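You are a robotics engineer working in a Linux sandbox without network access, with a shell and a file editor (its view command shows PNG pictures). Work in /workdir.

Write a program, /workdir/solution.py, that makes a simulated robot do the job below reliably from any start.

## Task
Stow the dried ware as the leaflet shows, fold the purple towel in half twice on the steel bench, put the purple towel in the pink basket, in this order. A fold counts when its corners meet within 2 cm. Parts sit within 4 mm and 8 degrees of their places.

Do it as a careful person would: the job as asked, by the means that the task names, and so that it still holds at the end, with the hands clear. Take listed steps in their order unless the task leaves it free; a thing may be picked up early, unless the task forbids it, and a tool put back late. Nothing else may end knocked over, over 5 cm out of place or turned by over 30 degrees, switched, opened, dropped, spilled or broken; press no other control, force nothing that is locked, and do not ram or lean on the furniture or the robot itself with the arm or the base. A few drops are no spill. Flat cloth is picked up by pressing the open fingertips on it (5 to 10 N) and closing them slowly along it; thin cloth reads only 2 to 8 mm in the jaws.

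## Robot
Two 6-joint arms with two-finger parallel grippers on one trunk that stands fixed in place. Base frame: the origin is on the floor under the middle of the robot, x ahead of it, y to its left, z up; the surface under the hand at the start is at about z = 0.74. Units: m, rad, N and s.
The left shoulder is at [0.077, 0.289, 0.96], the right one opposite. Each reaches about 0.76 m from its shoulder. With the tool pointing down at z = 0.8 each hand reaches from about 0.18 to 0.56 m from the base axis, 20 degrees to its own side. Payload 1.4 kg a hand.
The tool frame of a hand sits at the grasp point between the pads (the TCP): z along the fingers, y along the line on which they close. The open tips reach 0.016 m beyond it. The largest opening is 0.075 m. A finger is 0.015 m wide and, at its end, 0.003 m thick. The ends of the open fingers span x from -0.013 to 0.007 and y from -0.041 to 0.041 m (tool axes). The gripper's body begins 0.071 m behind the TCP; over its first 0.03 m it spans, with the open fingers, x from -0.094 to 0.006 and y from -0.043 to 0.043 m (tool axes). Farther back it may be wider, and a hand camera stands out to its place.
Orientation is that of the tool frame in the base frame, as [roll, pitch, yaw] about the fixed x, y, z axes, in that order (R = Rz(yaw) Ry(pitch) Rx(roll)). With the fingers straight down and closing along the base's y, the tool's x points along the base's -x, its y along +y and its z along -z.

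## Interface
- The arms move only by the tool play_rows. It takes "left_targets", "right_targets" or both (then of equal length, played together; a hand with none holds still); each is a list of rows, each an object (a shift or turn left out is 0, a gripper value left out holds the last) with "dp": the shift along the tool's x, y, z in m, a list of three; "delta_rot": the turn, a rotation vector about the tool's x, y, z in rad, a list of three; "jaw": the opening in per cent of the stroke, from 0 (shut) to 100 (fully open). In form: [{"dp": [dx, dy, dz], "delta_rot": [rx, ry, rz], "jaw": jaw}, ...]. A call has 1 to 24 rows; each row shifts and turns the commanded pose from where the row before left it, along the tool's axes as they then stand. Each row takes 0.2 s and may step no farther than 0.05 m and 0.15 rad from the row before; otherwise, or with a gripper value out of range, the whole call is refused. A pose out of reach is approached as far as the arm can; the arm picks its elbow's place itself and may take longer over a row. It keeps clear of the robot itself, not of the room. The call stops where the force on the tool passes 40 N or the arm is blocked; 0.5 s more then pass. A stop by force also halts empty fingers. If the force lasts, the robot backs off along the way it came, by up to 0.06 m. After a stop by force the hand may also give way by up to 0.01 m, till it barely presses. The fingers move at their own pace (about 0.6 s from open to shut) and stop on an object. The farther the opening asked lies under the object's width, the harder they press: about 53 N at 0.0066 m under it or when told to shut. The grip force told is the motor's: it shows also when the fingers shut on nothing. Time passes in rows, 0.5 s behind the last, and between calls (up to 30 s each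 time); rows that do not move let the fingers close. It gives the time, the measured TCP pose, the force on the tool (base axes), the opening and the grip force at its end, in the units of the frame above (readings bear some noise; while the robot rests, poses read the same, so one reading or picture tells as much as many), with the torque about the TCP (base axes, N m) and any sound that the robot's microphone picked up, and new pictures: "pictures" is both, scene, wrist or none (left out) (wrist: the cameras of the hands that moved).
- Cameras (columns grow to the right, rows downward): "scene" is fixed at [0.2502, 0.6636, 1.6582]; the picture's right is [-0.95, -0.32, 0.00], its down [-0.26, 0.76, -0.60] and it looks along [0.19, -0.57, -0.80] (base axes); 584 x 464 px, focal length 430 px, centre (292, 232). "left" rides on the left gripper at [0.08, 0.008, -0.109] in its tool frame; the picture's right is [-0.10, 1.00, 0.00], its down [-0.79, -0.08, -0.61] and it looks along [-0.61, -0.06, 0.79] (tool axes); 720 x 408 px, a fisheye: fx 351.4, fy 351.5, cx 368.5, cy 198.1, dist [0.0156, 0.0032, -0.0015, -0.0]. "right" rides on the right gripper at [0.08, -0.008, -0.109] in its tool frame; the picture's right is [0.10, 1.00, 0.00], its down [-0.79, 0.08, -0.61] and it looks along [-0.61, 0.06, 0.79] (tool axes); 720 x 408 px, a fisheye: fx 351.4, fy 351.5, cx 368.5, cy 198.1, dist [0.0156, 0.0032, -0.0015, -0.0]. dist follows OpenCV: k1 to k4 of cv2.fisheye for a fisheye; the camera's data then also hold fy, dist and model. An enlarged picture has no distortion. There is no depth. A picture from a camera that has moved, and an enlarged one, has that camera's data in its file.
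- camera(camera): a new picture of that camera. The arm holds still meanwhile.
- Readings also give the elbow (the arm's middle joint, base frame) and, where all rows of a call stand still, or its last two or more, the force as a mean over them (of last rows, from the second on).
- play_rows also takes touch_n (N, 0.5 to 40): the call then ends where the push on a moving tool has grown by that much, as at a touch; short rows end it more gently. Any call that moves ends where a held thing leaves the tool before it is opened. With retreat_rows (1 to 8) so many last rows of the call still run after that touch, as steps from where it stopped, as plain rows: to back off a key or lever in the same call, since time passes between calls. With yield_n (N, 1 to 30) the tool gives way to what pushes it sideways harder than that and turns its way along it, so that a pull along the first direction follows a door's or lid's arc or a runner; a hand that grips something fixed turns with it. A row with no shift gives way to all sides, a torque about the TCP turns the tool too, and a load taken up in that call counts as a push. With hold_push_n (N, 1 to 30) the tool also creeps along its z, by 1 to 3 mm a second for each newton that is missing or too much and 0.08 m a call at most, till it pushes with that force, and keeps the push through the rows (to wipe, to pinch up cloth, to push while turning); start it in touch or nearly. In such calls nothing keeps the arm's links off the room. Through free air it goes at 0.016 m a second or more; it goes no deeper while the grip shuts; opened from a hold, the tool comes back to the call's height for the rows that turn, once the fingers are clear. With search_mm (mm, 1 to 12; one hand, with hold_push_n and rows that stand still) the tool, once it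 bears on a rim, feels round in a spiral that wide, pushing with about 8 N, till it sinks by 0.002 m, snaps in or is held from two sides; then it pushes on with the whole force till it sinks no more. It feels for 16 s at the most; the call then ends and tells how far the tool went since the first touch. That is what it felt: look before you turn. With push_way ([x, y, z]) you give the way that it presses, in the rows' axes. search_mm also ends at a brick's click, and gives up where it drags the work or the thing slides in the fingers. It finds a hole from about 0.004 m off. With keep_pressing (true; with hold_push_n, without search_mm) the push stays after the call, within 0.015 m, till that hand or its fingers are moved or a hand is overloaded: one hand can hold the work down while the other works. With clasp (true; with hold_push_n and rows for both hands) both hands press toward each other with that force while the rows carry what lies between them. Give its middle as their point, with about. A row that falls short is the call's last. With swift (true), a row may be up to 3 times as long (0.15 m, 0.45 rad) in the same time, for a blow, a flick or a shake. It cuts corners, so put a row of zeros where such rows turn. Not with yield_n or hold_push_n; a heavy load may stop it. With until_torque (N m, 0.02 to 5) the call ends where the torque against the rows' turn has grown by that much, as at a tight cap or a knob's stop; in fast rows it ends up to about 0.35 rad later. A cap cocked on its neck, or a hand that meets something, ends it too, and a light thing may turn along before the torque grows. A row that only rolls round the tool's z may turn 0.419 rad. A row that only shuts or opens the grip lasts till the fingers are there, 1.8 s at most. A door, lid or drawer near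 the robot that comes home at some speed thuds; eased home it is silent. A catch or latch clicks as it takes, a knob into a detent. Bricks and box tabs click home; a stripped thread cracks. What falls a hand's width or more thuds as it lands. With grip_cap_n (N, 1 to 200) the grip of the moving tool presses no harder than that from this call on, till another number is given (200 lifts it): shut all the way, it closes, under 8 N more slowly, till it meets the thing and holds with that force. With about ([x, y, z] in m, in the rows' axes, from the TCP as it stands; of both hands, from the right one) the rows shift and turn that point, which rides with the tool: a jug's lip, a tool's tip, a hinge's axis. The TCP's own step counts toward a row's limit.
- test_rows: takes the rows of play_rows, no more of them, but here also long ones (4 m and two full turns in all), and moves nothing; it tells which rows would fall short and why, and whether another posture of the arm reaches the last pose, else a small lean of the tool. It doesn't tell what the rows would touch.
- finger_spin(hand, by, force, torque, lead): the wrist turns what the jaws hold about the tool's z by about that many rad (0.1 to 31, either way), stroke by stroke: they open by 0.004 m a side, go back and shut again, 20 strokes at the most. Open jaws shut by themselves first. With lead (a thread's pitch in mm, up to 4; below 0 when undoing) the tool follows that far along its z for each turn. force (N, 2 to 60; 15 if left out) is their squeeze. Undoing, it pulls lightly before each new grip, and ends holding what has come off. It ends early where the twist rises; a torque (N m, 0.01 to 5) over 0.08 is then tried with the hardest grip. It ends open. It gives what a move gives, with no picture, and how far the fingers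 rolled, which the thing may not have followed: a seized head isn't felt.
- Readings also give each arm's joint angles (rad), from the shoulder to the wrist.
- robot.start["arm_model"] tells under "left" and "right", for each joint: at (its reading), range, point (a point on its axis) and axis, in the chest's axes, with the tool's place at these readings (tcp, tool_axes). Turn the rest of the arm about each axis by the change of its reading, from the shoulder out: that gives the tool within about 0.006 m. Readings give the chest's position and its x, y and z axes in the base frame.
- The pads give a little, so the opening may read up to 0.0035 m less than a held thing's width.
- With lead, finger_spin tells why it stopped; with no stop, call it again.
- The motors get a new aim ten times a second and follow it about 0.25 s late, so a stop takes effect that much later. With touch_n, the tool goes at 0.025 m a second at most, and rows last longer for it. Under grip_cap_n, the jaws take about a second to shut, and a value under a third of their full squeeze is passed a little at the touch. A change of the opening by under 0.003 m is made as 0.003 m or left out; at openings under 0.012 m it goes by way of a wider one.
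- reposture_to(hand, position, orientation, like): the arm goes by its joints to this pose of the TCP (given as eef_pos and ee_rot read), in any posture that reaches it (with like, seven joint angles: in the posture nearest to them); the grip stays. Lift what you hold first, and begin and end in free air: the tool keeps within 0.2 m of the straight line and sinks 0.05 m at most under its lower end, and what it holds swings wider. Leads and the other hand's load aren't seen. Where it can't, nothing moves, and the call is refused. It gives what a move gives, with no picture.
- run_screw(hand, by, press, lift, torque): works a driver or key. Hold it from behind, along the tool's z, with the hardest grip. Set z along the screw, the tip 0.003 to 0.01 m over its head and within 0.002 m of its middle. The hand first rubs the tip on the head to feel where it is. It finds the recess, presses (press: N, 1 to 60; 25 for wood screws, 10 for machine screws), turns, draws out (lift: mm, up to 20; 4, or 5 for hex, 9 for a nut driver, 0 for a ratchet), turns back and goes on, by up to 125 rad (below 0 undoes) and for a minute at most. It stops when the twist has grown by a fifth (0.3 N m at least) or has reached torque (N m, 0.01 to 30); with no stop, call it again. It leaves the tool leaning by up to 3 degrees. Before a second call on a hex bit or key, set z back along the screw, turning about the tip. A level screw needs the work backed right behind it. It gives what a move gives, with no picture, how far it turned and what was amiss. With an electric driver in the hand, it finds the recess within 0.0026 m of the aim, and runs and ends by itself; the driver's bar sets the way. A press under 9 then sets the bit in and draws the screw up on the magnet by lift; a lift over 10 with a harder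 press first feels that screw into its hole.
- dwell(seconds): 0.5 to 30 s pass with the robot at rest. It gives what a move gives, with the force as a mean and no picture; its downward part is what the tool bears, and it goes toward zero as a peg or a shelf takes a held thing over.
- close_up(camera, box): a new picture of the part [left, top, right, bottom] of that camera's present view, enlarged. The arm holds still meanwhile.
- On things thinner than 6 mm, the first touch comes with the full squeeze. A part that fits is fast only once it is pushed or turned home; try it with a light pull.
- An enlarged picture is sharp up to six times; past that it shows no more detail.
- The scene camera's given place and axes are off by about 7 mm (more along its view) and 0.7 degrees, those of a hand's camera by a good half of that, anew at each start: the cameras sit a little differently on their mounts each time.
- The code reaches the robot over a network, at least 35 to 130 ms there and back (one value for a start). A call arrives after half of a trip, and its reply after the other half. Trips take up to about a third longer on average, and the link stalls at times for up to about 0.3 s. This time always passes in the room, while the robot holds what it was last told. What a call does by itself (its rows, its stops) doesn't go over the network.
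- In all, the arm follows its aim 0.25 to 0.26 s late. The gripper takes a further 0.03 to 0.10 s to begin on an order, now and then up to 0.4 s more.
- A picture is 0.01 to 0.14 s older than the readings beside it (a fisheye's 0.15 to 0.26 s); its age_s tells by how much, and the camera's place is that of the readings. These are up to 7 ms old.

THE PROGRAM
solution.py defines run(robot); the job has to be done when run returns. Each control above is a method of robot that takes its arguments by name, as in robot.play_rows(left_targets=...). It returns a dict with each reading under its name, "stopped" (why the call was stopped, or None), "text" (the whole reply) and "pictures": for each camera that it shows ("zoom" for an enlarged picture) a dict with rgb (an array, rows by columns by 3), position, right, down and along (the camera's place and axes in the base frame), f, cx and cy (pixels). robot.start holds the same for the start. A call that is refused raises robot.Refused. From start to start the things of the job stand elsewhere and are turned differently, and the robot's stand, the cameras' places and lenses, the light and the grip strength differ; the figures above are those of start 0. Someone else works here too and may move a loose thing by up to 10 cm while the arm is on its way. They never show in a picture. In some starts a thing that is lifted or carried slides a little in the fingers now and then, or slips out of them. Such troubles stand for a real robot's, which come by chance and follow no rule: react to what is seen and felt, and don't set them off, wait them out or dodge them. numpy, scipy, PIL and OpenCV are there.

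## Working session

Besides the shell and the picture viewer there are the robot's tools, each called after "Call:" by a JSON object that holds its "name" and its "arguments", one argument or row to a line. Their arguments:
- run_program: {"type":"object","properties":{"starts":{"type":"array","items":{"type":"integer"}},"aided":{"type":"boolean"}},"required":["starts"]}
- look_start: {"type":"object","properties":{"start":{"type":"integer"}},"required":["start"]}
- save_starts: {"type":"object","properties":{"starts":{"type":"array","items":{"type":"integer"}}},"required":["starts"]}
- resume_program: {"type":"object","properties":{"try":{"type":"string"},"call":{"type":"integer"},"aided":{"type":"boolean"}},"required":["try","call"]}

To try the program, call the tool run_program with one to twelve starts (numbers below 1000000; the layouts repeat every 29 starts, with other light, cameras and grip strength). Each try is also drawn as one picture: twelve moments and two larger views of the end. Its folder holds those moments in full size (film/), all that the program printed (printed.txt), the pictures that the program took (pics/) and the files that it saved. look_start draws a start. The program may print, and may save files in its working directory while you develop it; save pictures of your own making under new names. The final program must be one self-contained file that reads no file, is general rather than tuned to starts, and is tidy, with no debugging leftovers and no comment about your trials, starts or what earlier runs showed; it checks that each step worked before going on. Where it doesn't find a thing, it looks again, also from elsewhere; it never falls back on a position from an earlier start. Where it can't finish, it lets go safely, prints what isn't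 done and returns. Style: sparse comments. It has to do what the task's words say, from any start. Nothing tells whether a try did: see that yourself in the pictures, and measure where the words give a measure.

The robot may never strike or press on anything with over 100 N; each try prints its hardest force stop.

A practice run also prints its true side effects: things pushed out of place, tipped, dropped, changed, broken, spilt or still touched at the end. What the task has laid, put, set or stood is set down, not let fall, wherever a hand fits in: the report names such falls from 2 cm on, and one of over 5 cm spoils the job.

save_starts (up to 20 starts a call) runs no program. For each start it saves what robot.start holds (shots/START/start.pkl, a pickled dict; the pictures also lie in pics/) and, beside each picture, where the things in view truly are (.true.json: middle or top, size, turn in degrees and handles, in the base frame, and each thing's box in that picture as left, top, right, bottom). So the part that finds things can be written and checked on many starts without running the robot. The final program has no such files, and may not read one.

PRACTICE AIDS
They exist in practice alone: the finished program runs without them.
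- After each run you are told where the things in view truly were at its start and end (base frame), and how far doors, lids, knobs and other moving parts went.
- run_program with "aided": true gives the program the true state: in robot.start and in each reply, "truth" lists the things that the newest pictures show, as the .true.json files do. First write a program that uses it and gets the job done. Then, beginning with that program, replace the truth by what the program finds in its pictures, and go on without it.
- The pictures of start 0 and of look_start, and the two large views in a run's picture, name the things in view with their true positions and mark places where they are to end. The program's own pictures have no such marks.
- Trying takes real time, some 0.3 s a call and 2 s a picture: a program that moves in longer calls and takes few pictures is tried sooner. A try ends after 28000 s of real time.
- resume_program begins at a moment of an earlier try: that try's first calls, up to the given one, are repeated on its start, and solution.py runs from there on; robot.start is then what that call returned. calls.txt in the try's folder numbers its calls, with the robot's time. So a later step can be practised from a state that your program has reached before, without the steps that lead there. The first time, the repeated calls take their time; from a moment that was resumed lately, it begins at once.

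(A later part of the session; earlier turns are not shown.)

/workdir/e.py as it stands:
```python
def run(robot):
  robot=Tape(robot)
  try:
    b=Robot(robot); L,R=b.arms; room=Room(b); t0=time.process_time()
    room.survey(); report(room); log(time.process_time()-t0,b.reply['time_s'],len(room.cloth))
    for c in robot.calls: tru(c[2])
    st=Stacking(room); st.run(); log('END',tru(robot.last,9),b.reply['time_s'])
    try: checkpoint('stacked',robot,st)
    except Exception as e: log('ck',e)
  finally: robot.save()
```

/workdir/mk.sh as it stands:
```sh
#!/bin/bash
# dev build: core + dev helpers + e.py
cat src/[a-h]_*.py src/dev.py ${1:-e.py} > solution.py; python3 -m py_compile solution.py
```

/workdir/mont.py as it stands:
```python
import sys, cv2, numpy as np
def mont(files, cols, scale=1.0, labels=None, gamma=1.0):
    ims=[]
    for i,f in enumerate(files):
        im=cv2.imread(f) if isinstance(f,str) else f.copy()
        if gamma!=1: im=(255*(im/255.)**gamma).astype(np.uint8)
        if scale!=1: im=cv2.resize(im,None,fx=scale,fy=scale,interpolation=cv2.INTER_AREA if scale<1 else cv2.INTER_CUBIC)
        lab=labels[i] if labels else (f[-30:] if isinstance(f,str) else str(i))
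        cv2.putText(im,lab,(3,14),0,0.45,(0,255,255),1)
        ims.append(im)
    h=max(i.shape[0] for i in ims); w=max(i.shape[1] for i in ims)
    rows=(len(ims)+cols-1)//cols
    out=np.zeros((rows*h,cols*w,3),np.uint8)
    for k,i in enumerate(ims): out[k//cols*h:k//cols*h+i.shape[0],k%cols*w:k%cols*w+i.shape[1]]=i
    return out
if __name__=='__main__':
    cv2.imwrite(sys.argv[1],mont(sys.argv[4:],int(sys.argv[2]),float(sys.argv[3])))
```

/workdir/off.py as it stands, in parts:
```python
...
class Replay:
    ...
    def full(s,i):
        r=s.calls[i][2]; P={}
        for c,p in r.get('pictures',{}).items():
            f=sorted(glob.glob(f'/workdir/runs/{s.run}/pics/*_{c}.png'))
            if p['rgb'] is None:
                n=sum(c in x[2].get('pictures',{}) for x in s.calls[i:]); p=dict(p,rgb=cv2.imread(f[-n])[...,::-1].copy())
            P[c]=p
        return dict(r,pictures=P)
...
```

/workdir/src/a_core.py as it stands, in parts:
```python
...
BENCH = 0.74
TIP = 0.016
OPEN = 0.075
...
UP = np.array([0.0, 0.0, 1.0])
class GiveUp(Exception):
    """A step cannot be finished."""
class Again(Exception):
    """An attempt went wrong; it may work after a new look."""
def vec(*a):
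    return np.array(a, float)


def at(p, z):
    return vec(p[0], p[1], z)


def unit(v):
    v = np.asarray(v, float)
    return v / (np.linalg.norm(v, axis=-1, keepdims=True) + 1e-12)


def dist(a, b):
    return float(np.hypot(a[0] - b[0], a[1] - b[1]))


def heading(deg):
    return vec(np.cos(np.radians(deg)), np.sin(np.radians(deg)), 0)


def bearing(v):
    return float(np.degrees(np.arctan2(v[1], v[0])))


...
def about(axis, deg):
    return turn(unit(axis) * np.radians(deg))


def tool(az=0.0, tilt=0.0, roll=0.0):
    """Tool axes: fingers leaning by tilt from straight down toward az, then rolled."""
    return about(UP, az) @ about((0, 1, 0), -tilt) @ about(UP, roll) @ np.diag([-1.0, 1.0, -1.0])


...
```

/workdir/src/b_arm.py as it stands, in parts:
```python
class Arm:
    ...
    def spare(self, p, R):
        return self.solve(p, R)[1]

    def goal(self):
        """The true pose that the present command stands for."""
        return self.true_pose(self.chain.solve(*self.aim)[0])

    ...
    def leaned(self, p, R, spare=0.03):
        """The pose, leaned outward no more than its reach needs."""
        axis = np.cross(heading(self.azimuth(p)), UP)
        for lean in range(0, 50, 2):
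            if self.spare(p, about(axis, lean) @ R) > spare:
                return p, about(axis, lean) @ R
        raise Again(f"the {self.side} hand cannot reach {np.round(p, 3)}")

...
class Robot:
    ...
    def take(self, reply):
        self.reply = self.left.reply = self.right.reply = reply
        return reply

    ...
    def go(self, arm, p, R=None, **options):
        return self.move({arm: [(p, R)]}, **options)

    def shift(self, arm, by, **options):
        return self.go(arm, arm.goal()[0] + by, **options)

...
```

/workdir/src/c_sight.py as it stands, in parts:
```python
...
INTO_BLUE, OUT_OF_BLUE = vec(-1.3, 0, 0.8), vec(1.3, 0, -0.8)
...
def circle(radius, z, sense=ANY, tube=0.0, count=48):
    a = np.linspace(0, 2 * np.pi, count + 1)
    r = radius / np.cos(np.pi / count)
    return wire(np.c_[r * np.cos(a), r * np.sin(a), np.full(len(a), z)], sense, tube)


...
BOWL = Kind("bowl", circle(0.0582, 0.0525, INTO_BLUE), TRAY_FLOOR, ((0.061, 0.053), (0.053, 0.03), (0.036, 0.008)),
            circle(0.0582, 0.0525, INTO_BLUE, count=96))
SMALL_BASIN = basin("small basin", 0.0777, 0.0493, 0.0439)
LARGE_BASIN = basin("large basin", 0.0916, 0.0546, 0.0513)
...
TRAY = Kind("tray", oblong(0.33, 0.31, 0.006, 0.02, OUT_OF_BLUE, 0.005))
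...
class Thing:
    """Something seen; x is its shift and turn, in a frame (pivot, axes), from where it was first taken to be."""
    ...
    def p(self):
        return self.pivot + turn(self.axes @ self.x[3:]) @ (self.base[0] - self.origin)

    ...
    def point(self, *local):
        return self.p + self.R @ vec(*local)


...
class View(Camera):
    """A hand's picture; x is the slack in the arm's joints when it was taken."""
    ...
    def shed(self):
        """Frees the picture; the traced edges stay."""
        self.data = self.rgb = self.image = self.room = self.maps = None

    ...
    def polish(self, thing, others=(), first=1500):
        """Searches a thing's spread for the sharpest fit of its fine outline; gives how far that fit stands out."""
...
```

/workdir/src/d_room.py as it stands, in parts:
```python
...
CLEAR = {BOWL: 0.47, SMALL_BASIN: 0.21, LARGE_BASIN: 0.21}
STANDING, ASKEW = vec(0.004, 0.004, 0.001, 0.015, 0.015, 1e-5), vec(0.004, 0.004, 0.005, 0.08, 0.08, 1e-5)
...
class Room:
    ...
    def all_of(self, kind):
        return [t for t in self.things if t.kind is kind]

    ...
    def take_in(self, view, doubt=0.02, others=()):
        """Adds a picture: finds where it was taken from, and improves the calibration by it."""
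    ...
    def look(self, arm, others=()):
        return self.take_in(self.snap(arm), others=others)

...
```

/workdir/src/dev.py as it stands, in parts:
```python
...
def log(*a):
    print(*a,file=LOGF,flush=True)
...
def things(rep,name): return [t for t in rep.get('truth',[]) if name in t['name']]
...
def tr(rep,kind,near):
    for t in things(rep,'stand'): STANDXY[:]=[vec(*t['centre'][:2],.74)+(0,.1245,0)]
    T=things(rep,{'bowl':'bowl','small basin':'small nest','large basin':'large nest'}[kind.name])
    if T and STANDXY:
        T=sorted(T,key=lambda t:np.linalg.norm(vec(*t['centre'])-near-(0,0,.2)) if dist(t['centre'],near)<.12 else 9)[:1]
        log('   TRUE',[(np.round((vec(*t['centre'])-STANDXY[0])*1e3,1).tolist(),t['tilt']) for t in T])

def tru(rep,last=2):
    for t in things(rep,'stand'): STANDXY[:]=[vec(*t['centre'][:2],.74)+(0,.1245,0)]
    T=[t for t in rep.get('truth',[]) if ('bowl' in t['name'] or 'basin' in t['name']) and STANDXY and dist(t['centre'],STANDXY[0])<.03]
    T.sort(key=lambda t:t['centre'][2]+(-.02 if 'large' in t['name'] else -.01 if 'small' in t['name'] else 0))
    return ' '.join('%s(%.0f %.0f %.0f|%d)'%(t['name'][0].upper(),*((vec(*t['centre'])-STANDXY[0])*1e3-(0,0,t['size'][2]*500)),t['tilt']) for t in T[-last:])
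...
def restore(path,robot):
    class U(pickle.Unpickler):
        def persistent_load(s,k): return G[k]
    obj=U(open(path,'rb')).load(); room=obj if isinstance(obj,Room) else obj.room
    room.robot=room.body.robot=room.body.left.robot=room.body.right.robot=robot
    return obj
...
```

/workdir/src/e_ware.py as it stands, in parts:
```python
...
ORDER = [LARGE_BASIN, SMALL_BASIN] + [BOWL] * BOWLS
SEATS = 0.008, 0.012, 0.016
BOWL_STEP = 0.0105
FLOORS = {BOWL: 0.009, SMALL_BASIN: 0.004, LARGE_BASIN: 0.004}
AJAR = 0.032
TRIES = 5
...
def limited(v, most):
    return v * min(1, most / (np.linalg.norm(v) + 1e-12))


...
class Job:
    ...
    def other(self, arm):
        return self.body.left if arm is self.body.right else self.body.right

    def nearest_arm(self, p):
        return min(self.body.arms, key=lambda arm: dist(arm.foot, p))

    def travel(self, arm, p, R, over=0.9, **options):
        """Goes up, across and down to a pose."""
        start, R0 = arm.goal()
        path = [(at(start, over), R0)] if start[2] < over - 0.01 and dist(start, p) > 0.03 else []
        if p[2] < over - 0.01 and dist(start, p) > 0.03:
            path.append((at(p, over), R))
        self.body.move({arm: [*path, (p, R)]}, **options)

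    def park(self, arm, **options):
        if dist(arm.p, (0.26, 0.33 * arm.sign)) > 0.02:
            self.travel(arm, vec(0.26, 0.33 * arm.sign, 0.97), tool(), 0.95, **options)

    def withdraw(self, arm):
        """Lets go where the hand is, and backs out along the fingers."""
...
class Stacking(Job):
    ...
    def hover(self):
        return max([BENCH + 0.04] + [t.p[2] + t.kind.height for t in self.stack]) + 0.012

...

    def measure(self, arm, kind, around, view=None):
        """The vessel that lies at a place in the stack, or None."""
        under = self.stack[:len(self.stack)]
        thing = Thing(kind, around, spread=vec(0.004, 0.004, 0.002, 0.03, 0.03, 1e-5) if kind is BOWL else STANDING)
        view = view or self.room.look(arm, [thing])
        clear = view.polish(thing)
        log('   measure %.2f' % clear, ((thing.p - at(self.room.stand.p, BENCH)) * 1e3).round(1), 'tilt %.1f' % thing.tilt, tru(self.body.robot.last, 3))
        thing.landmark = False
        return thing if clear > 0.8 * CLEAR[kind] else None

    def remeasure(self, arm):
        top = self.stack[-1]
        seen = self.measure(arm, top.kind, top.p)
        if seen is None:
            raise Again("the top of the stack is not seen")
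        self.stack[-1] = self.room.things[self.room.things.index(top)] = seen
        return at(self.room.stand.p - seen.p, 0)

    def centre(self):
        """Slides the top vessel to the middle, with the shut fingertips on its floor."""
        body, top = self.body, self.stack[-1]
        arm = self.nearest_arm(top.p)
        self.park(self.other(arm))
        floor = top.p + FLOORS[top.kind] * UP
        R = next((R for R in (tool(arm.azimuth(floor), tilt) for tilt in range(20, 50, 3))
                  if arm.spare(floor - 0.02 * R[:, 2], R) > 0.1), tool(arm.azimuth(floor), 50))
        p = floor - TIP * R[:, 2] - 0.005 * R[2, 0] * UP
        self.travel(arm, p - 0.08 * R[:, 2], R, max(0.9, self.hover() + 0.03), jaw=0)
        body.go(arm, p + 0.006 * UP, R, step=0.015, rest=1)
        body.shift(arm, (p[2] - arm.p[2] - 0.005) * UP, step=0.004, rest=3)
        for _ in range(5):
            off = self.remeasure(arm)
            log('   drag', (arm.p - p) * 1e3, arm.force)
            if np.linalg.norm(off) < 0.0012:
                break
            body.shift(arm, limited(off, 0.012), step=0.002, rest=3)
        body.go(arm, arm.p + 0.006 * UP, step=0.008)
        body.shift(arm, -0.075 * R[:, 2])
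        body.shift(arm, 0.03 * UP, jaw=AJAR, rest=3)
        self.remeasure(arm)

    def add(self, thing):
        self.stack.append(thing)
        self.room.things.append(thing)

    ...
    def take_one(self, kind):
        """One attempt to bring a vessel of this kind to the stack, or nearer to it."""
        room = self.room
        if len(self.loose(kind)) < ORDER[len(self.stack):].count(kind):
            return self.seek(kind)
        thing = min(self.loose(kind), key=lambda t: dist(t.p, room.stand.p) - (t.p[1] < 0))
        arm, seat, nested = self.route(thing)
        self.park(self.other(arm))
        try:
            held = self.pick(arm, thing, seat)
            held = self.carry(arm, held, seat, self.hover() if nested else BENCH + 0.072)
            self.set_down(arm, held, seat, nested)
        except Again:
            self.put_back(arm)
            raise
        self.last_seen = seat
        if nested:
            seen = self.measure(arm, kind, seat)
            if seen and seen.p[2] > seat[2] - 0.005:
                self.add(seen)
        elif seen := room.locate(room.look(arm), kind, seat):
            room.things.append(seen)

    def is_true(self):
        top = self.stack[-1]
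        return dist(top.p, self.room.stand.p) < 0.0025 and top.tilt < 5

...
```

```bash
cd /workdir && cat > t19.py <<'E'
# bias of close-range vessel fits against truth
from off import *
KN={'bowl':BOWL,'small nest':SMALL_BASIN,'large nest':LARGE_BASIN}; H={BOWL:.027,SMALL_BASIN:.026,LARGE_BASIN:.029}
cases=[]
for run in ('014_start0','014_start1'):
    st=restore(f'runs/{run}/stacked.ck',None); room=st.room; b=room.body
    for v in room.views: v.shed()
    r=Replay(run); S=[t for c in r.calls for t in things(c[2],'stand')][0]; ring=vec(*S['centre'][:2],.74)+(0,.1247,0)
    trays=sorted(room.all_of(TRAY),key=lambda t:t.p[1]); a=bearing(trays[1].p-trays[0].p)-90; G0=about(UP,a)
    print(run,'yaw',a,np.degrees(room.stand.x[5]),[(G0.T@(t.p-room.stand.p)*1e3).round(1) for t in trays])
    room.things=trays+[room.stand]; keep=room.views[:room.fixed]
    for i,(name,k,rep) in enumerate(r.calls):
        if 'left_eef_pos' in rep: b.take(rep); tr_=rep
        if name!='camera' or i<16: continue
        rep=r.full(i); arm=getattr(b,k['camera']); arm.burden=.2 if .0015<arm.gap<.009 else 0; arm.slack=np.zeros(6)
        v=View(rep['pictures'][k['camera']],arm); T=[]
        for t in rep['truth']:
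            for n,kind in KN.items():
                if n in t['name']: T.append(Thing(kind,room.stand.p*(1,1,0)+(0,0,.74)+G0@(vec(*t['centre'])-ring)-(0,0,H[kind]),spread=vec(.003,.003,.003,.02,.02,1e-5)))
        for t in T: t.landmark=False
        x0=arm.x.copy(); room.views=list(keep); room.things=trays+[room.stand]+T
        room.fixed=0; room.take_in(v); arm.x=x0
        for t in T:
            d=np.linalg.norm(t.p+.05*UP-v.p)
            if d<.24 and not any(dist(t.p,o.p)<.05 and o.p[2]>t.p[2] for o in T) and v.p[2]-t.p[2]-.05>.04:
                v.maps={}; v.data=None; cases.append((run,i,v,t,[o for o in T if dist(o.p,t.p)>.05],arm.burden>0,dist(t.p,room.stand.p)<.03))
def ev(kind,detail,verbose=False):
    kind.detail=detail; E=[]
    for run,i,v,t,others,held,onring in cases:
        if t.kind is kind:
            t.x=np.zeros(6); c=v.polish(t,others); v.maps={}; d=t.base[0]+.05*UP-v.p; e=t.point(0,0,.05)-t.base[0]-.05*UP; h=unit(at(d,0))
            if c>CLEAR[kind]*.8: E.append((e@h*1e3,e@np.cross(UP,h)*1e3,e[2]*1e3,np.linalg.norm(d)*1e3,c,held,onring))
    E=np.array(E)
    for hd in (0,1):
        for on in (0,1):
            k=(E[:,5]==hd)&(E[:,6]==on)
            if k.any(): print('  ',kind.name,'held' if hd else 'free','ring' if on else 'tray',k.sum(),'along,across,z,dist,clear',E[k,:5].mean(0).round(2),'sd',E[k,:3].std(0).round(1))
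ev(BOWL,BOWL.detail); ev(SMALL_BASIN,SMALL_BASIN.detail); ev(LARGE_BASIN,LARGE_BASIN.detail)
for rr,z,t in ((.0577,.0525,0),(.059,.0525,-.001),(.0595,.0525,-.0017)):
    print(rr,z,t); ev(BOWL,circle(rr,z,INTO_BLUE,t,count=96))
E
time python3 t19.py
```

```text
014_start0 yaw -0.22537869062185223 -0.32810944246621915 [array([-244. , -512.5,   -1. ]), array([-244. ,  265.4,   -0.7])]
014_start1 yaw 0.32021883728072 0.33663365331666995 [array([-245. , -513.1,    0.5]), array([-245. ,  266.4,    0.4])]
   bowl free tray 48 along,across,z,dist,clear [  0.99  -0.05  -1.17 188.06   0.73] sd [1.8 1.7 1.1]
   bowl free ring 24 along,across,z,dist,clear [  0.33  -0.4   -1.14 216.23   0.69] sd [0.8 0.6 0.8]
   bowl held tray 24 along,across,z,dist,clear [  0.48   0.1   -0.52 158.4    0.75] sd [1.4 1.6 1.3]
   bowl held ring 24 along,across,z,dist,clear [  0.33  -0.28  -1.85 167.33   0.75] sd [0.9 0.9 1.5]
   small basin free tray 4 along,across,z,dist,clear [  2.07   2.39  -1.02 214.66   0.34] sd [1.1 0.3 0.3]
   small basin free ring 6 along,across,z,dist,clear [  0.01  -0.75  -0.73 216.06   0.26] sd [0.3 0.7 0.5]
   small basin held tray 2 along,across,z,dist,clear [  1.84   2.06   1.26 178.33   0.31] sd [0.9 2.2 1.4]
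   small basin held ring 4 along,across,z,dist,clear [  1.64  -1.22  -0.14 179.37   0.28] sd [0.9 0.9 0.9]
   large basin free tray 5 along,across,z,dist,clear [  1.53   0.08   2.21 224.37   0.35] sd [0.9 0.6 0.8]
   large basin held tray 2 along,across,z,dist,clear [  2.23   1.37   2.64 191.09   0.34] sd [0.7 1.3 0.9]
   large basin held ring 3 along,across,z,dist,clear [  2.11  -1.99   0.46 189.2    0.24] sd [1.3 1.1 0.9]
0.0577 0.0525 0
   bowl free tray 48 along,across,z,dist,clear [  0.09  -0.02  -0.28 188.06   0.72] sd [1.8 1.7 1. ]
   bowl free ring 24 along,across,z,dist,clear [ -0.92  -0.38  -0.06 216.23   0.69] sd [0.8 0.6 0.8]
   bowl held tray 24 along,across,z,dist,clear [ -0.19   0.07   0.09 158.4    0.75] sd [1.4 1.6 1.2]
   bowl held ring 24 along,across,z,dist,clear [ -0.5   -0.39  -1.1  167.33   0.75] sd [1.1 0.9 1.5]
0.059 0.0525 -0.001
   bowl free tray 48 along,across,z,dist,clear [  0.59  -0.04  -0.53 188.06   0.72] sd [1.7 1.7 1.1]
   bowl free ring 24 along,across,z,dist,clear [ -0.29  -0.4   -0.45 216.23   0.69] sd [0.8 0.6 0.8]
   bowl held tray 24 along,across,z,dist,clear [  0.03   0.15   0.05 158.4    0.75] sd [1.4 1.6 1.4]
   bowl held ring 24 along,across,z,dist,clear [  0.02  -0.31  -1.24 167.33   0.75] sd [0.6 0.9 1.4]
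0.0595 0.0525 -0.0017
   bowl free tray 48 along,across,z,dist,clear [  0.22  -0.02  -0.05 188.06   0.73] sd [1.8 1.7 1.1]
   bowl free ring 24 along,across,z,dist,clear [ -0.88  -0.39   0.15 216.23   0.69] sd [0.9 0.6 0.8]
   bowl held tray 24 along,across,z,dist,clear [ -0.59   0.2    0.67 158.4    0.75] sd [1.5 1.7 1.3]
   bowl held ring 24 along,across,z,dist,clear [ -0.57  -0.39  -0.62 167.33   0.75] sd [0.7 0.9 1.4]
real	1m15.161s
user	1m12.404s
sys	0m2.965s
```

```bash
cd /workdir && python3 - <<'E'
s=open('src/c_sight.py').read()
s=s.replace("circle(0.0582, 0.0525, INTO_BLUE, count=96))","circle(0.059, 0.0525, INTO_BLUE, -0.001, 96))")
open('src/c_sight.py','w').write(s)
s=open('src/e_ware.py').read()
a=s.index('    def measure(self'); b=s.index('    def add(self')
s=s[:a]+'''    def measure(self, arm, kind, around, view=None):
        """The vessel that lies at a place in the stack, or None."""
        thing = Thing(kind, around, spread=vec(0.004, 0.004, 0.002, 0.03, 0.03, 1e-5) if kind is BOWL else STANDING)
        view = view or self.room.look(arm, [thing])
        clear = view.polish(thing)
        log('   measure %.2f' % clear, ((thing.p - at(self.room.stand.p, BENCH)) * 1e3).round(1), 'tilt %.1f' % thing.tilt, tru(self.body.robot.last, 3), ''.join(t.kind.name[0] for t in view.marks))
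        thing.landmark = False
        return thing if clear > 0.8 * CLEAR[kind] else None

    def remeasure(self, arm):
        """How far the top vessel has to go to the middle."""
        top, level = self.stack[-1], len(self.stack) - 1
        seen = self.measure(arm, top.kind, at(top.p, BENCH + SEATS[level]) if level < 3 else top.p)
        if seen is None:
            raise Again("the top of the stack is not seen")
        self.stack[-1] = self.room.things[self.room.things.index(top)] = seen
        return at(self.room.stand.p - seen.p, 0)

    def centre(self):
        """Slides the top vessel to the middle, with the shut fingertips on its floor."""
        body, top = self.body, self.stack[-1]
        arm = self.nearest_arm(top.p)
        self.park(self.other(arm))
        azimuth = arm.azimuth(top.p)
        floor = top.p + FLOORS[top.kind] * UP - (0.02 if top.kind.radius > 0.07 else 0) * heading(azimuth)
        poses = [(floor - TIP * R[:, 2], R) for R in (tool(azimuth, tilt, 90 * arm.sign) for tilt in range(20, 45, 3))]
        p, R = next((pose for pose in poses if arm.spare(*pose) > 0.12), poses[-1])
        self.travel(arm, p - 0.08 * R[:, 2], R, max(0.9, self.hover() + 0.03), jaw=0)
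        body.go(arm, p + 0.005 * UP, R, step=0.015, rest=1)
        body.shift(arm, (p[2] - arm.p[2] - 0.004) * UP, step=0.003, rest=3)
        for _ in range(5):
            off = self.remeasure(arm)
            log('   drag', (arm.p - p) * 1e3, (arm.goal()[0] - p) * 1e3, arm.force)
            if np.linalg.norm(off) < 0.001:
                break
            body.shift(arm, limited(off, 0.012), step=0.002, rest=3)
        body.go(arm, arm.p + 0.006 * UP, step=0.008)
        body.shift(arm, -0.075 * R[:, 2], rest=3)
        self.remeasure(arm)

    def learn_ring(self):
        """Looks at the empty ring from the postures in which the hands will work there."""
        room = self.room
        for arm, looks in ((self.body.left, ((24, -90), (24, 90))), (self.body.right, ((24, -90), (42, 90)))):
            self.park(self.other(arm))
            azimuth = arm.azimuth(room.stand.p)
            for tilt, roll in looks:
                pose = arm.leaned(at(room.stand.p - 0.085 * heading(azimuth), 0.87), tool(azimuth, tilt, roll), 0.1)
                self.travel(arm, *pose, jaw=OPEN, rest=3)
                room.look(arm)
                log('   ring', ''.join(t.kind.name[0] for t in room.views[-1].marks), room.stand.p, np.degrees(room.views[-1].x).round(2))
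        room.fixed = len(room.views)

'''+s[b:]
s=s.replace("FLOORS = {BOWL: 0.009, SMALL_BASIN: 0.004, LARGE_BASIN: 0.004}","FLOORS = {BOWL: 0.012, SMALL_BASIN: 0.006, LARGE_BASIN: 0.006}")
s=s.replace("key=lambda t: dist(t.p, room.stand.p) - (t.p[1] < 0))","key=lambda t: dist(t.p, room.stand.p))")
a=s.index('    def is_true(self')
s=s[:a]+'''    def is_true(self, within):
        top = self.stack[-1]
        return dist(top.p, self.room.stand.p) < within and top.tilt < 5

    def run(self):
        self.learn_ring()
        for level, kind in enumerate(ORDER):
            nudges = 0
            for _ in range(3 * TRIES):
                try:
                    if len(self.stack) == level:
                        self.take_one(kind)
                    elif nudges == 4 or self.is_true((0.0018 if level < 3 else 0.0026) + 0.0003 * nudges):
                        break
                    else:
                        nudges += 1
                        self.centre()
                except Again as why:
                    log('   AGAIN', why)
                    for arm in self.body.arms:
                        if arm.p[2] < 0.87:
                            self.withdraw(arm)
            if len(self.stack) == level:
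                raise GiveUp(f"a {kind.name} could not be stacked")
'''
open('src/e_ware.py','w').write(s)
s=open('src/dev.py').read()
s=s.replace("(0,.1245,0)","(0,.1247,0)")
open('src/dev.py','w').write(s)
s=open('e.py').read()
s=s.replace("b.reply['time_s'])\n    try","b.reply['time_s'],time.process_time(),__import__('resource').getrusage(0).ru_maxrss/1e3)\n    try")
open('e.py','w').write(s)
E
./mk.sh; rm runs/014_*/stacked.ck runs/01[0-3]_*/tape.pkl runs/013*/*.ck
```

```text
(no output)
```

Call:
{"name": "run_program", "arguments": {
  "starts": [6,7,9,2],
  "aided": true
}}

```text
start 6: the program ran to its end; ended at 464 s after 325 calls; force stops 0; side effects: none; picture: runs/015_start6/film.png
truly, at the start (base frame, m): ware stand middle [0.645, -0.031, 0.881], turned -90.0 degrees; large nesting basin middle [0.472, -0.482, 0.773], turned -90.0 degrees; small nesting basin middle [0.315, -0.345, 0.77], turned -90.0 degrees; blue-rimmed rice bowl middle [0.4, 0.36, 0.771], turned -90.0 degrees; blue-rimmed rice bowl middle [0.289, 0.461, 0.771], turned -90.0 degrees; blue-rimmed rice bowl middle [0.289, 0.259, 0.771], turned -90.0 degrees; blue-rimmed rice bowl middle [0.511, 0.461, 0.771], turned -90.0 degrees; blue-rimmed rice bowl middle [0.511, 0.259, 0.771], turned -90.0 degrees; blue-rimmed rice bowl middle [0.29, -0.518, 0.771], turned -90.0 degrees; short ladle middle [0.648, -0.424, 0.753], turned -87.0 degrees; short ladle middle [0.706, -0.461, 0.753], turned 93.0 degrees; short ladle middle [0.76, -0.417, 0.753], turned -87.0 degrees; purple towel middle [0.362, -0.038, 0.755], its own corners [[0.415, -0.078, 0.741], [0.387, 0.018, 0.741], [0.278, 0.054, 0.742], [0.32, -0.194, 0.745]], 45% lying open; steel bench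 top [0.62, -0.23, 0.74], turned -90.0 degrees; ware basket top [0.689, 0.322, 0.744], turned -91.0 degrees; blue draining tray middle [0.4, 0.36, 0.745], turned -90.0 degrees
truly, at the end (base frame, m): ware stand middle [0.645, -0.03, 0.881], turned -90.0 degrees; large nesting basin middle [0.645, 0.094, 0.777], turned 9.0 degrees; small nesting basin middle [0.645, 0.094, 0.778], turned 31.0 degrees; blue-rimmed rice bowl middle [0.644, 0.093, 0.795], turned -40.0 degrees; blue-rimmed rice bowl middle [0.645, 0.094, 0.828], turned 166.0 degrees; blue-rimmed rice bowl middle [0.644, 0.093, 0.816], turned 40.0 degrees; blue-rimmed rice bowl middle [0.644, 0.093, 0.807], turned -118.0 degrees; blue-rimmed rice bowl middle [0.644, 0.093, 0.782], turned -50.0 degrees; blue-rimmed rice bowl middle [0.644, 0.094, 0.838], turned 77.0 degrees; short ladle middle [0.648, -0.424, 0.753], turned -87.0 degrees; short ladle middle [0.706, -0.461, 0.753], turned 93.0 degrees; short ladle middle [0.76, -0.417, 0.753], turned -87.0 degrees; purple towel middle [0.362, -0.038, 0.755], its own corners [[0.415, -0.078, 0.741], [0.387, 0.018, 0.741], [0.278, 0.054, 0.742], [0.32, -0.194, 0.745]], 45% lying open; steel bench top [0.62, -0.23, 0.74], turned -90.0 degrees; ware basket top [0.689, 0.322, 0.744], turned -91.0 degrees; blue draining tray middle [0.4, 0.36, 0.745], turned -90.0 degrees

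start 7: the program ran to its end; ended at 404 s after 272 calls; force stops 0; side effects: none; picture: runs/015_start7/film.png
truly, at the start (base frame, m): ware stand middle [0.595, -0.18, 0.881], turned -90.0 degrees; large nesting basin middle [0.422, -0.632, 0.773], turned -90.0 degrees; small nesting basin middle [0.265, -0.495, 0.77], turned -90.0 degrees; blue-rimmed rice bowl middle [0.35, 0.21, 0.771], turned -90.0 degrees; blue-rimmed rice bowl middle [0.239, 0.311, 0.771], turned -90.0 degrees; blue-rimmed rice bowl middle [0.239, 0.109, 0.771], turned -90.0 degrees; blue-rimmed rice bowl middle [0.461, 0.311, 0.771], turned -90.0 degrees; blue-rimmed rice bowl middle [0.461, 0.109, 0.771], turned -90.0 degrees; blue-rimmed rice bowl middle [0.24, -0.668, 0.771], turned -90.0 degrees; short ladle middle [0.579, -0.57, 0.753], turned -90.0 degrees; short ladle middle [0.635, -0.61, 0.753], turned 90.0 degrees; short ladle middle [0.691, -0.569, 0.753], turned -90.0 degrees; purple towel middle [0.312, -0.187, 0.755], its own corners [[0.365, -0.227, 0.741], [0.337, -0.132, 0.741], [0.228, -0.096, 0.742], [0.27, -0.344, 0.745]], 45% lying open; steel bench top [0.57, -0.38, 0.74], turned -90.0 degrees; ware basket top [0.621, 0.184, 0.744], turned -90.0 degrees; blue draining tray middle [0.35, -0.57, 0.745], turned -90.0 degrees
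truly, at the end (base frame, m): ware stand middle [0.595, -0.18, 0.881], turned -90.0 degrees; large nesting basin middle [0.595, -0.055, 0.777], turned -3.0 degrees; small nesting basin middle [0.595, -0.056, 0.778], turned 19.0 degrees; blue-rimmed rice bowl middle [0.595, -0.056, 0.792], turned 141.0 degrees; blue-rimmed rice bowl middle [0.596, -0.056, 0.828], turned 129.0 degrees; blue-rimmed rice bowl middle [0.595, -0.056, 0.815], turned 53.0 degrees; blue-rimmed rice bowl middle [0.596, -0.056, 0.803], turned -158.0 degrees; blue-rimmed rice bowl middle [0.595, -0.056, 0.782], turned -16.0 degrees; blue-rimmed rice bowl middle [0.596, -0.056, 0.837], turned 61.0 degrees; short ladle middle [0.579, -0.57, 0.753], turned -90.0 degrees; short ladle middle [0.635, -0.61, 0.753], turned 90.0 degrees; short ladle middle [0.691, -0.569, 0.753], turned -90.0 degrees; purple towel middle [0.312, -0.187, 0.755], its own corners [[0.365, -0.227, 0.741], [0.337, -0.132, 0.741], [0.228, -0.096, 0.742], [0.27, -0.344, 0.745]], 45% lying open; steel bench top [0.57, -0.38, 0.74], turned -90.0 degrees; ware basket top [0.621, 0.184, 0.744], turned -90.0 degrees; blue draining tray middle [0.35, 0.21, 0.745], turned -90.0 degrees

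start 9: the program crashed; ended at 437 s after 277 calls; force stops 0; side effects: none; picture: runs/015_start9/film.png
truly, at the start (base frame, m): ware stand middle [0.645, -0.13, 0.881], turned -90.0 degrees; large nesting basin middle [0.472, -0.582, 0.773], turned -90.0 degrees; small nesting basin middle [0.315, -0.445, 0.77], turned -90.0 degrees; blue-rimmed rice bowl middle [0.4, 0.26, 0.771], turned -90.0 degrees; blue-rimmed rice bowl middle [0.289, 0.361, 0.771], turned -90.0 degrees; blue-rimmed rice bowl middle [0.289, 0.159, 0.771], turned -90.0 degrees; blue-rimmed rice bowl middle [0.511, 0.361, 0.771], turned -90.0 degrees; blue-rimmed rice bowl middle [0.511, 0.159, 0.771], turned -90.0 degrees; blue-rimmed rice bowl middle [0.29, -0.618, 0.771], turned -90.0 degrees; short ladle middle [0.629, -0.519, 0.753], turned -90.0 degrees; short ladle middle [0.685, -0.56, 0.753], turned 90.0 degrees; short ladle middle [0.741, -0.519, 0.753], turned -90.0 degrees; purple towel middle [0.362, -0.137, 0.755], its own corners [[0.415, -0.177, 0.741], [0.387, -0.081, 0.741], [0.278, -0.046, 0.742], [0.32, -0.294, 0.745]], 45% lying open; steel bench top [0.62, -0.33, 0.74], turned -90.0 degrees; ware basket top [0.671, 0.234, 0.744], turned -90.0 degrees; blue draining tray middle [0.4, 0.26, 0.745], turned -90.0 degrees
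truly, at the end (base frame, m): ware stand middle [0.645, -0.13, 0.881], turned -90.0 degrees; large nesting basin middle [0.646, -0.006, 0.777], turned -18.0 degrees; small nesting basin middle [0.645, -0.005, 0.778], turned -4.0 degrees; blue-rimmed rice bowl middle [0.64, 0.0, 0.792], turned 152.0 degrees; blue-rimmed rice bowl middle [0.289, 0.361, 0.771], turned -90.0 degrees; blue-rimmed rice bowl middle [0.289, 0.159, 0.771], turned -90.0 degrees; blue-rimmed rice bowl middle [0.64, 0.0, 0.802], turned -163.0 degrees; blue-rimmed rice bowl middle [0.64, 0.0, 0.783], turned -28.0 degrees; blue-rimmed rice bowl middle [0.29, -0.618, 0.771], turned -90.0 degrees; short ladle middle [0.629, -0.519, 0.753], turned -90.0 degrees; short ladle middle [0.685, -0.56, 0.753], turned 90.0 degrees; short ladle middle [0.741, -0.519, 0.753], turned -90.0 degrees; purple towel middle [0.362, -0.137, 0.755], its own corners [[0.415, -0.177, 0.741], [0.387, -0.081, 0.741], [0.278, -0.046, 0.742], [0.32, -0.294, 0.745]], 45% lying open; steel bench top [0.62, -0.33, 0.74], turned -90.0 degrees; ware basket top [0.671, 0.234, 0.744], turned -90.0 degrees; blue draining tray middle [0.4, -0.52, 0.745], turned -90.0 degrees
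Traceback (most recent call last):
  File "solution.py", line 1463, in run
    st=Stacking(room); st.run(); log('END',tru(robot.last,9),b.reply['time_s'],time.process_time(),__import__('resource').getrusage(0).ru_maxrss/1e3)
                       ~~~~~~^^
  File "solution.py", line 1378, in run
    self.take_one(kind)
    ~~~~~~~~~~~~~^^^^^^
  File "solution.py", line 1348, in take_one
    return self.seek(kind)
           ~~~~~~~~~^^^^^^
  File "solution.py", line 1331, in seek
    raise GiveUp(f"a {kind.name} was not found")
<run_path>.GiveUp: a bowl was not found

start 2: the program ran to its end; ended at 396 s after 290 calls; force stops 0; side effects: none; picture: runs/015_start2/film.png
truly, at the start (base frame, m): ware stand middle [0.595, -0.08, 0.881], turned -90.0 degrees; large nesting basin middle [0.422, -0.532, 0.773], turned -90.0 degrees; small nesting basin middle [0.265, -0.395, 0.77], turned -90.0 degrees; blue-rimmed rice bowl middle [0.35, 0.31, 0.771], turned -90.0 degrees; blue-rimmed rice bowl middle [0.239, 0.411, 0.771], turned -90.0 degrees; blue-rimmed rice bowl middle [0.239, 0.209, 0.771], turned -90.0 degrees; blue-rimmed rice bowl middle [0.461, 0.411, 0.771], turned -90.0 degrees; blue-rimmed rice bowl middle [0.461, 0.209, 0.771], turned -90.0 degrees; blue-rimmed rice bowl middle [0.24, -0.568, 0.771], turned -90.0 degrees; short ladle middle [0.593, -0.46, 0.753], turned -91.0 degrees; short ladle middle [0.649, -0.502, 0.753], turned 89.0 degrees; short ladle middle [0.705, -0.462, 0.753], turned -91.0 degrees; purple towel middle [0.312, -0.087, 0.755], its own corners [[0.365, -0.127, 0.741], [0.337, -0.032, 0.741], [0.228, 0.004, 0.742], [0.27, -0.244, 0.745]], 45% lying open; steel bench top [0.57, -0.28, 0.74],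 turned -90.0 degrees; ware basket top [0.621, 0.284, 0.744], turned -90.0 degrees; blue draining tray middle [0.35, -0.47, 0.745], turned -90.0 degrees
truly, at the end (base frame, m): ware stand middle [0.595, -0.08, 0.881], turned -90.0 degrees; large nesting basin middle [0.595, 0.044, 0.777], turned 3.0 degrees; small nesting basin middle [0.595, 0.044, 0.778], turned 9.0 degrees; blue-rimmed rice bowl middle [0.597, 0.044, 0.792], turned 174.0 degrees; blue-rimmed rice bowl middle [0.597, 0.044, 0.824], turned 154.0 degrees; blue-rimmed rice bowl middle [0.597, 0.044, 0.814], turned 19.0 degrees; blue-rimmed rice bowl middle [0.597, 0.044, 0.803], turned -122.0 degrees; blue-rimmed rice bowl middle [0.597, 0.044, 0.782], turned -51.0 degrees; blue-rimmed rice bowl middle [0.596, 0.044, 0.835], turned -42.0 degrees; short ladle middle [0.593, -0.46, 0.753], turned -91.0 degrees; short ladle middle [0.649, -0.502, 0.753], turned 89.0 degrees; short ladle middle [0.705, -0.462, 0.753], turned -91.0 degrees; purple towel middle [0.312, -0.087, 0.755], its own corners [[0.365, -0.127, 0.741], [0.337, -0.032, 0.741], [0.228, 0.004, 0.742], [0.27, -0.244, 0.745]], 45% lying open; steel bench top [0.57, -0.28, 0.74], turned -90.0 degrees; ware basket top [0.621, 0.284, 0.744], turned -90.0 degrees; blue draining tray middle [0.35, 0.31, 0.745], turned -90.0 degrees
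```

```bash
cd /workdir; for s in 6 7 2; do echo == $s; grep "END\|AGAIN\|found" runs/015_start$s/log.txt | cut -c1-200; grep -c drag runs/015_start$s/log.txt; done; echo; sed -n '/plan small/,/plan bowl/p' runs/015_start6/log.txt | grep "measure\|drag" | cut -c1-120; sed -n '/plan small/,/plan bowl/p' runs/015_start2/log.txt | grep "measure\|drag" | cut -c1-120;  echo; sed -n '/plan bowl/,$p' runs/015_start9/log.txt | grep -v "miss\|moved" | cut -c1-150
```

```text
== 6
   AGAIN it was moved
END L(0 -1 8|0) S(0 -1 12|0) B(-1 -2 16|0) B(-1 -2 29|0) B(-1 -2 41|0) B(-1 -2 49|0) B(0 -1 61|1) B(-1 -1 71|1) 464.0 53.385703512 250.072
25
== 7
END L(0 0 8|0) S(0 -1 12|0) B(0 -1 16|0) B(0 -1 26|0) B(1 -1 37|0) B(0 -1 48|1) B(1 -1 61|0) B(1 -1 70|0) 404.1 43.338677375 244.428
11
== 2
END L(0 -1 8|0) S(0 -1 12|0) B(2 -1 16|0) B(2 -1 26|0) B(2 -1 37|0) B(2 -1 47|0) B(2 -1 57|0) B(1 -1 68|0) 395.4 45.282368799 244.088
18

   measure 0.31 [ 5.   3.4 11.4] tilt 1.1 L(-1 -2 8|0) S(4 1 13|1) bts
   measure 0.31 [ 2.9  1.7 13.7] tilt 2.4 L(-1 0 11|3) S(3 2 16|5) 
   drag [ 4.7877 -0.8166  2.1488] [-0.1513  0.8398 -5.5396] [-1.8  0.5  6.7]
   measure 0.28 [ 2.3 -0.3 15.1] tilt 1.6 L(-1 0 11|4) S(3 2 16|5) 
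   drag [ 4.9523 -2.6935  2.4017] [-3.3558 -0.8461 -5.838 ] [ 2.5 -1.7  7.8]
   measure 0.30 [ 2.6 -0.4 13.8] tilt 2.5 L(-1 0 11|4) S(3 2 16|5) 
   drag [ 4.4824 -3.4555  2.2392] [-5.9748 -0.4868 -6.1425] [ 3.6 -0.9  6.3]
   measure 0.28 [ 1.5 -0.6 15.4] tilt 2.2 L(-1 0 11|4) S(3 2 17|5) 
   drag [ 3.9501 -3.1697  2.4804] [-8.7974  0.0056 -6.5187] [ 4.  -0.3  5.4]
   measure 0.24 [ 3.9  0.7 16. ] tilt 2.0 L(-1 0 11|4) S(3 2 16|5) s
   drag [ 5.219  -2.2586  3.8345] [-9.0789  1.5184 -6.0123] [ 4.6 -1.4  4.8]
   measure 0.28 [ 0.5  1.  11.3] tilt 0.6 L(1 -1 8|0) S(1 0 12|0) bbbts
   measure 0.25 [ 3.7 -0.8 13. ] tilt 1.1 L(-3 0 8|1) S(3 -2 13|1) ts
   measure 0.20 [-0.3 -3.2 13.3] tilt 2.0 L(-2 0 8|1) S(-1 -3 16|5) bs
   drag [ 2.0543 -0.5054  1.1563] [ 0.4038  0.8742 -4.0701] [-1.2  0.1  4.1]
   measure 0.25 [-0.6 -3.6 14.7] tilt 2.1 L(-2 0 8|1) S(-1 -3 16|5) s
   drag [2.2801 0.0392 0.5344] [ 0.248   3.054  -4.2426] [ 1.1 -0.2  4.5]
   measure 0.26 [-0.5 -1.3 14.4] tilt 3.3 L(-2 0 9|1) S(0 -3 16|6) s
   drag [2.8117 2.5889 0.3488] [ 0.6467  7.4879 -4.8442] [ 1.9 -2.9  4.6]
   measure 0.20 [ 0.6 -0.8 13.6] tilt 1.4 L(-2 0 9|1) S(0 -3 17|6) s
   drag [3.0014 2.371  0.4278] [ 1.8208  8.9006 -4.5111] [ 0.4 -2.3  3.4]
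   measure 0.23 [-2.8  0.4 12.4] tilt 0.6 L(-2 0 8|0) S(-2 -1 12|0) bbbts
   measure 0.22 [-2.6 -1.1 13.3] tilt 0.2 L(-2 0 9|1) S(-2 -1 14|2) bs
   drag [ 5.8279 -1.9     2.4644] [ 1.0193 -0.4486 -5.3065] [-0.1 -0.1  5.1]
   measure 0.26 [-2.3 -1.2 13. ] tilt 2.3 L(-2 0 9|1) S(-2 -2 14|3) s
   drag [ 7.5203 -2.5046  1.6406] [ 3.087   0.626  -5.9849] [-1.8 -0.5  4.4]
   measure 0.21 [-2.2  0.2 12.6] tilt 0.4 L(-2 0 9|1) S(-2 -2 15|4) bs
   drag [ 9.0039 -0.5475 -0.4025] [ 5.796   3.2778 -6.5704] [-4.1 -0.1  4.4]
   measure 0.22 [-2.5 -0.1 13.2] tilt 0.5 L(-2 0 9|1) S(-2 -2 15|4) s
   drag [ 9.5565 -0.7006 -0.0618] [ 7.2342  2.6144 -6.8699] [-4.6 -0.2  4.1]
   measure 0.24 [-2.2 -0.7 12.1] tilt 2.2 L(-2 0 8|1) S(-2 -2 15|4) s
   drag [10.8539 -1.2026 -0.1343] [ 9.7809  2.9949 -7.0484] [-3.7 -0.2  4.9]
   measure 0.24 [-2.6  0.1 11.8] tilt 0.6 L(-2 0 8|0) S(-2 -1 12|0) bbbts
   measure 0.26 [-2.   0.1 11. ] tilt 1.1 L(-1 0 8|1) S(-1 -1 13|2) s
   drag [ 6.8765 -1.8798  2.6316] [ 2.3414  0.8574 -5.317 ] [-1.1 -0.4  5.6]
   measure 0.25 [-1.  -3.2 13.7] tilt 2.7 L(-1 0 8|1) S(-1 -2 15|4) bs
   drag [ 8.5958 -3.1717  1.8847] [ 3.4293  0.7743 -6.0833] [-3.9  0.   4.5]
   measure 0.25 [-0.9 -0.6 12.9] tilt 2.7 L(-1 0 8|0) S(0 -3 15|4) s
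   drag [ 9.1131 -0.715   0.85  ] [ 3.8555  4.0672 -6.6313] [ 0.2 -1.1  5.3]
   measure 0.25 [-0.7 -0.6 13.3] tilt 2.5 L(-1 0 8|0) S(0 -3 15|4) s
   drag [ 9.3501 -0.8427  0.8584] [ 5.2188  4.9834 -6.4859] [-3.7 -0.3  4. ]
   measure 0.24 [-1.3  0.1 11.4] tilt 0.9 L(-1 0 8|0) S(-1 -1 12|0) bbbts

plan bowl left (90, 1, 0) 184.2
   in hand [0.72] [-0.9  0.2 -0.5] [ 1.7 -0.6 -1.4] tilt 1.9 0.0044
   in hand [0.75] [ 0.3 -0.  -0.5] [-0.3 -0.1  0. ] tilt 0.9 0.0044
   in hand [0.73] [ 0.   0.1 -0.1] [ 0.1  0.1 -0. ] tilt 0.6 0.0044
   near  [-0.4 -0.7 18.9] [ 4.3 -2.5  1.6] S(3 -7 14|2) B(-3 -3 19|1)
   open  [ 4.3 -3.1 22.5] [ 5.  -2.8  0.6] S(3 -7 14|2) B(-2 -3 19|1)
   back  away [ 0.99 -0.14] [ 6.  -3.3 -0.5] S(3 -7 14|2) B(-3 -3 18|2)
   measure 0.65 [-3.7 -3.3 18.5] tilt 1.8 L(4 -7 10|2) S(3 -7 14|2) B(-3 -3 18|2) bbts
   measure 0.49 [ 1.9 -1.4 21.3] tilt 5.4 L(4 -6 10|2) S(4 -5 13|2) B(3 -3 22|9) s
   drag [-0.6379  0.4583 -0.1898] [-0.0439 -0.5432 -0.6062] [-0.4 -0.9  8.5]
   measure 0.42 [ 5.6  1.4 20.7] tilt 6.5 L(4 -6 10|2) S(5 -5 13|2) B(3 -2 22|11) s
   drag [-0.3717  1.4472 -0.354 ] [-1.5985  0.8693 -0.3679] [0.9 0.  9.4]
   measure 0.46 [19.7  0.8 19.3] tilt 4.5 L(4 -6 10|2) S(5 -5 14|2) B(2 -2 23|12) s
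   drag [-0.5852  1.4366  0.6389] [-7.2462 -0.5162 -0.4334] [3.1 0.6 7. ]
   measure 0.53 [23.1  2.5 15.2] tilt 8.1 L(4 -6 10|2) S(2 -6 14|2) B(-1 -3 23|13) 
   drag [-9.1121  1.2473  0.5428] [-19.991   -0.7806  -1.0931] [6.  1.1 4.2]
   measure 0.45 [31.7 -4.1 22.1] tilt 5.2 L(1 -7 13|6) S(0 -7 17|6) B(-4 -5 25|16) 
   drag [-20.7687   0.7045   1.4451] [-32.0431  -2.1206  -1.3066] [6.8 1.2 2.2]
   measure 0.17 [27.8 -5.8 13.4] tilt 2.2 L(3 -5 9|1) S(-1 -5 13|1) B(-8 -6 18|1) s
   AGAIN the top of the stack is not seen
   measure 0.20 [30.1 -4.  12.7] tilt 2.8 L(3 -5 9|1) S(1 -4 13|1) B(0 -5 23|12) 
   AGAIN the top of the stack is not seen
   measure 0.29 [32.6  0.1 18.4] tilt 3.8 L(2 -5 9|1) S(3 -5 13|1) B(2 -2 24|16) 
   AGAIN the top of the stack is not seen
   measure 0.31 [31.2 -1.2 18.8] tilt 4.9 L(3 -4 9|1) S(3 -4 13|1) B(2 -2 24|16) 
   AGAIN the top of the stack is not seen
plan bowl left (310, -1, -36) 280.1
   in hand [0.73] [ 3.2  0.2 -0.2] [-2.5 -2.5 -0.4] tilt 3.7 0.0028
   in hand [0.78] [ 1.2 -0.6 -1.5] [ 0.8 -0.1  0.6] tilt 1.9 0.0028
   in hand [0.76] [ 1.3 -1.3 -3.1] [-0.   0.1  1.1] tilt 0.5 0.0028
   near  [35.2 -7.  37.1] [-5.5  1.4 12.7] S(15 -4 25|13) B(22 -7 29|14)
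   open  [22.8 -2.  18.7] [-4.5  1.4 -0.1] B(13 -4 19|0) B(26 -6 42|18)
   back  away [1.   0.04] [ 5.7 -4.6 -1.3] B(11 -2 19|2) B(13 -4 34|6)
   measure 0.47 [ 11.9 -10.7  24.5] tilt 3.5 S(5 -2 13|1) B(5 -3 18|1) B(5 -3 27|1) ts
   measure 0.08 [17.9 -3.1 29.7] tilt 6.1 S(5 -2 13|1) B(5 -3 18|1) B(5 -3 27|1) bts
   found [ 0.5825 -0.4401  0.7387] 8.195132906876166
plan bowl left (260, -1, -36) 356.1
   in hand [0.75] [ 1.8  0.1 -0.6] [-1.5 -1.6 -0.5] tilt 1.7 0.0036
   in hand [0.79] [ 0.1 -0.4 -0.5] [-0.1  0.2 -0.3] tilt 0.7 0.0036
   in hand [0.75] [-2.2 -0.3  0.8] [-6.1  1.6  1.3] tilt 5.3 0.004
   near  [33.9 -8.5 36.6] [-9.2  2.  19.2] B(18 -9 24|6) B(19 -9 33|6)
   open  [26.1 -2.7 19.1] [ 2.2 -2.4  8.9] B(10 -7 30|7) B(23 -8 55|31)
   back  away [ 1.   -0.04] [ 8.4 -5.7 -0.7] B(0 6 27|1) B(16 6 51|24)
   measure 0.20 [24.5 -2.4 25.2] tilt 2.6 B(-4 6 18|3) B(-5 6 29|6) B(-8 7 42|13) t
   measure 0.04 [23.9 -5.4 29.1] tilt 1.1 B(-5 5 17|0) B(-5 5 26|0) B(-5 5 36|0) ts
```

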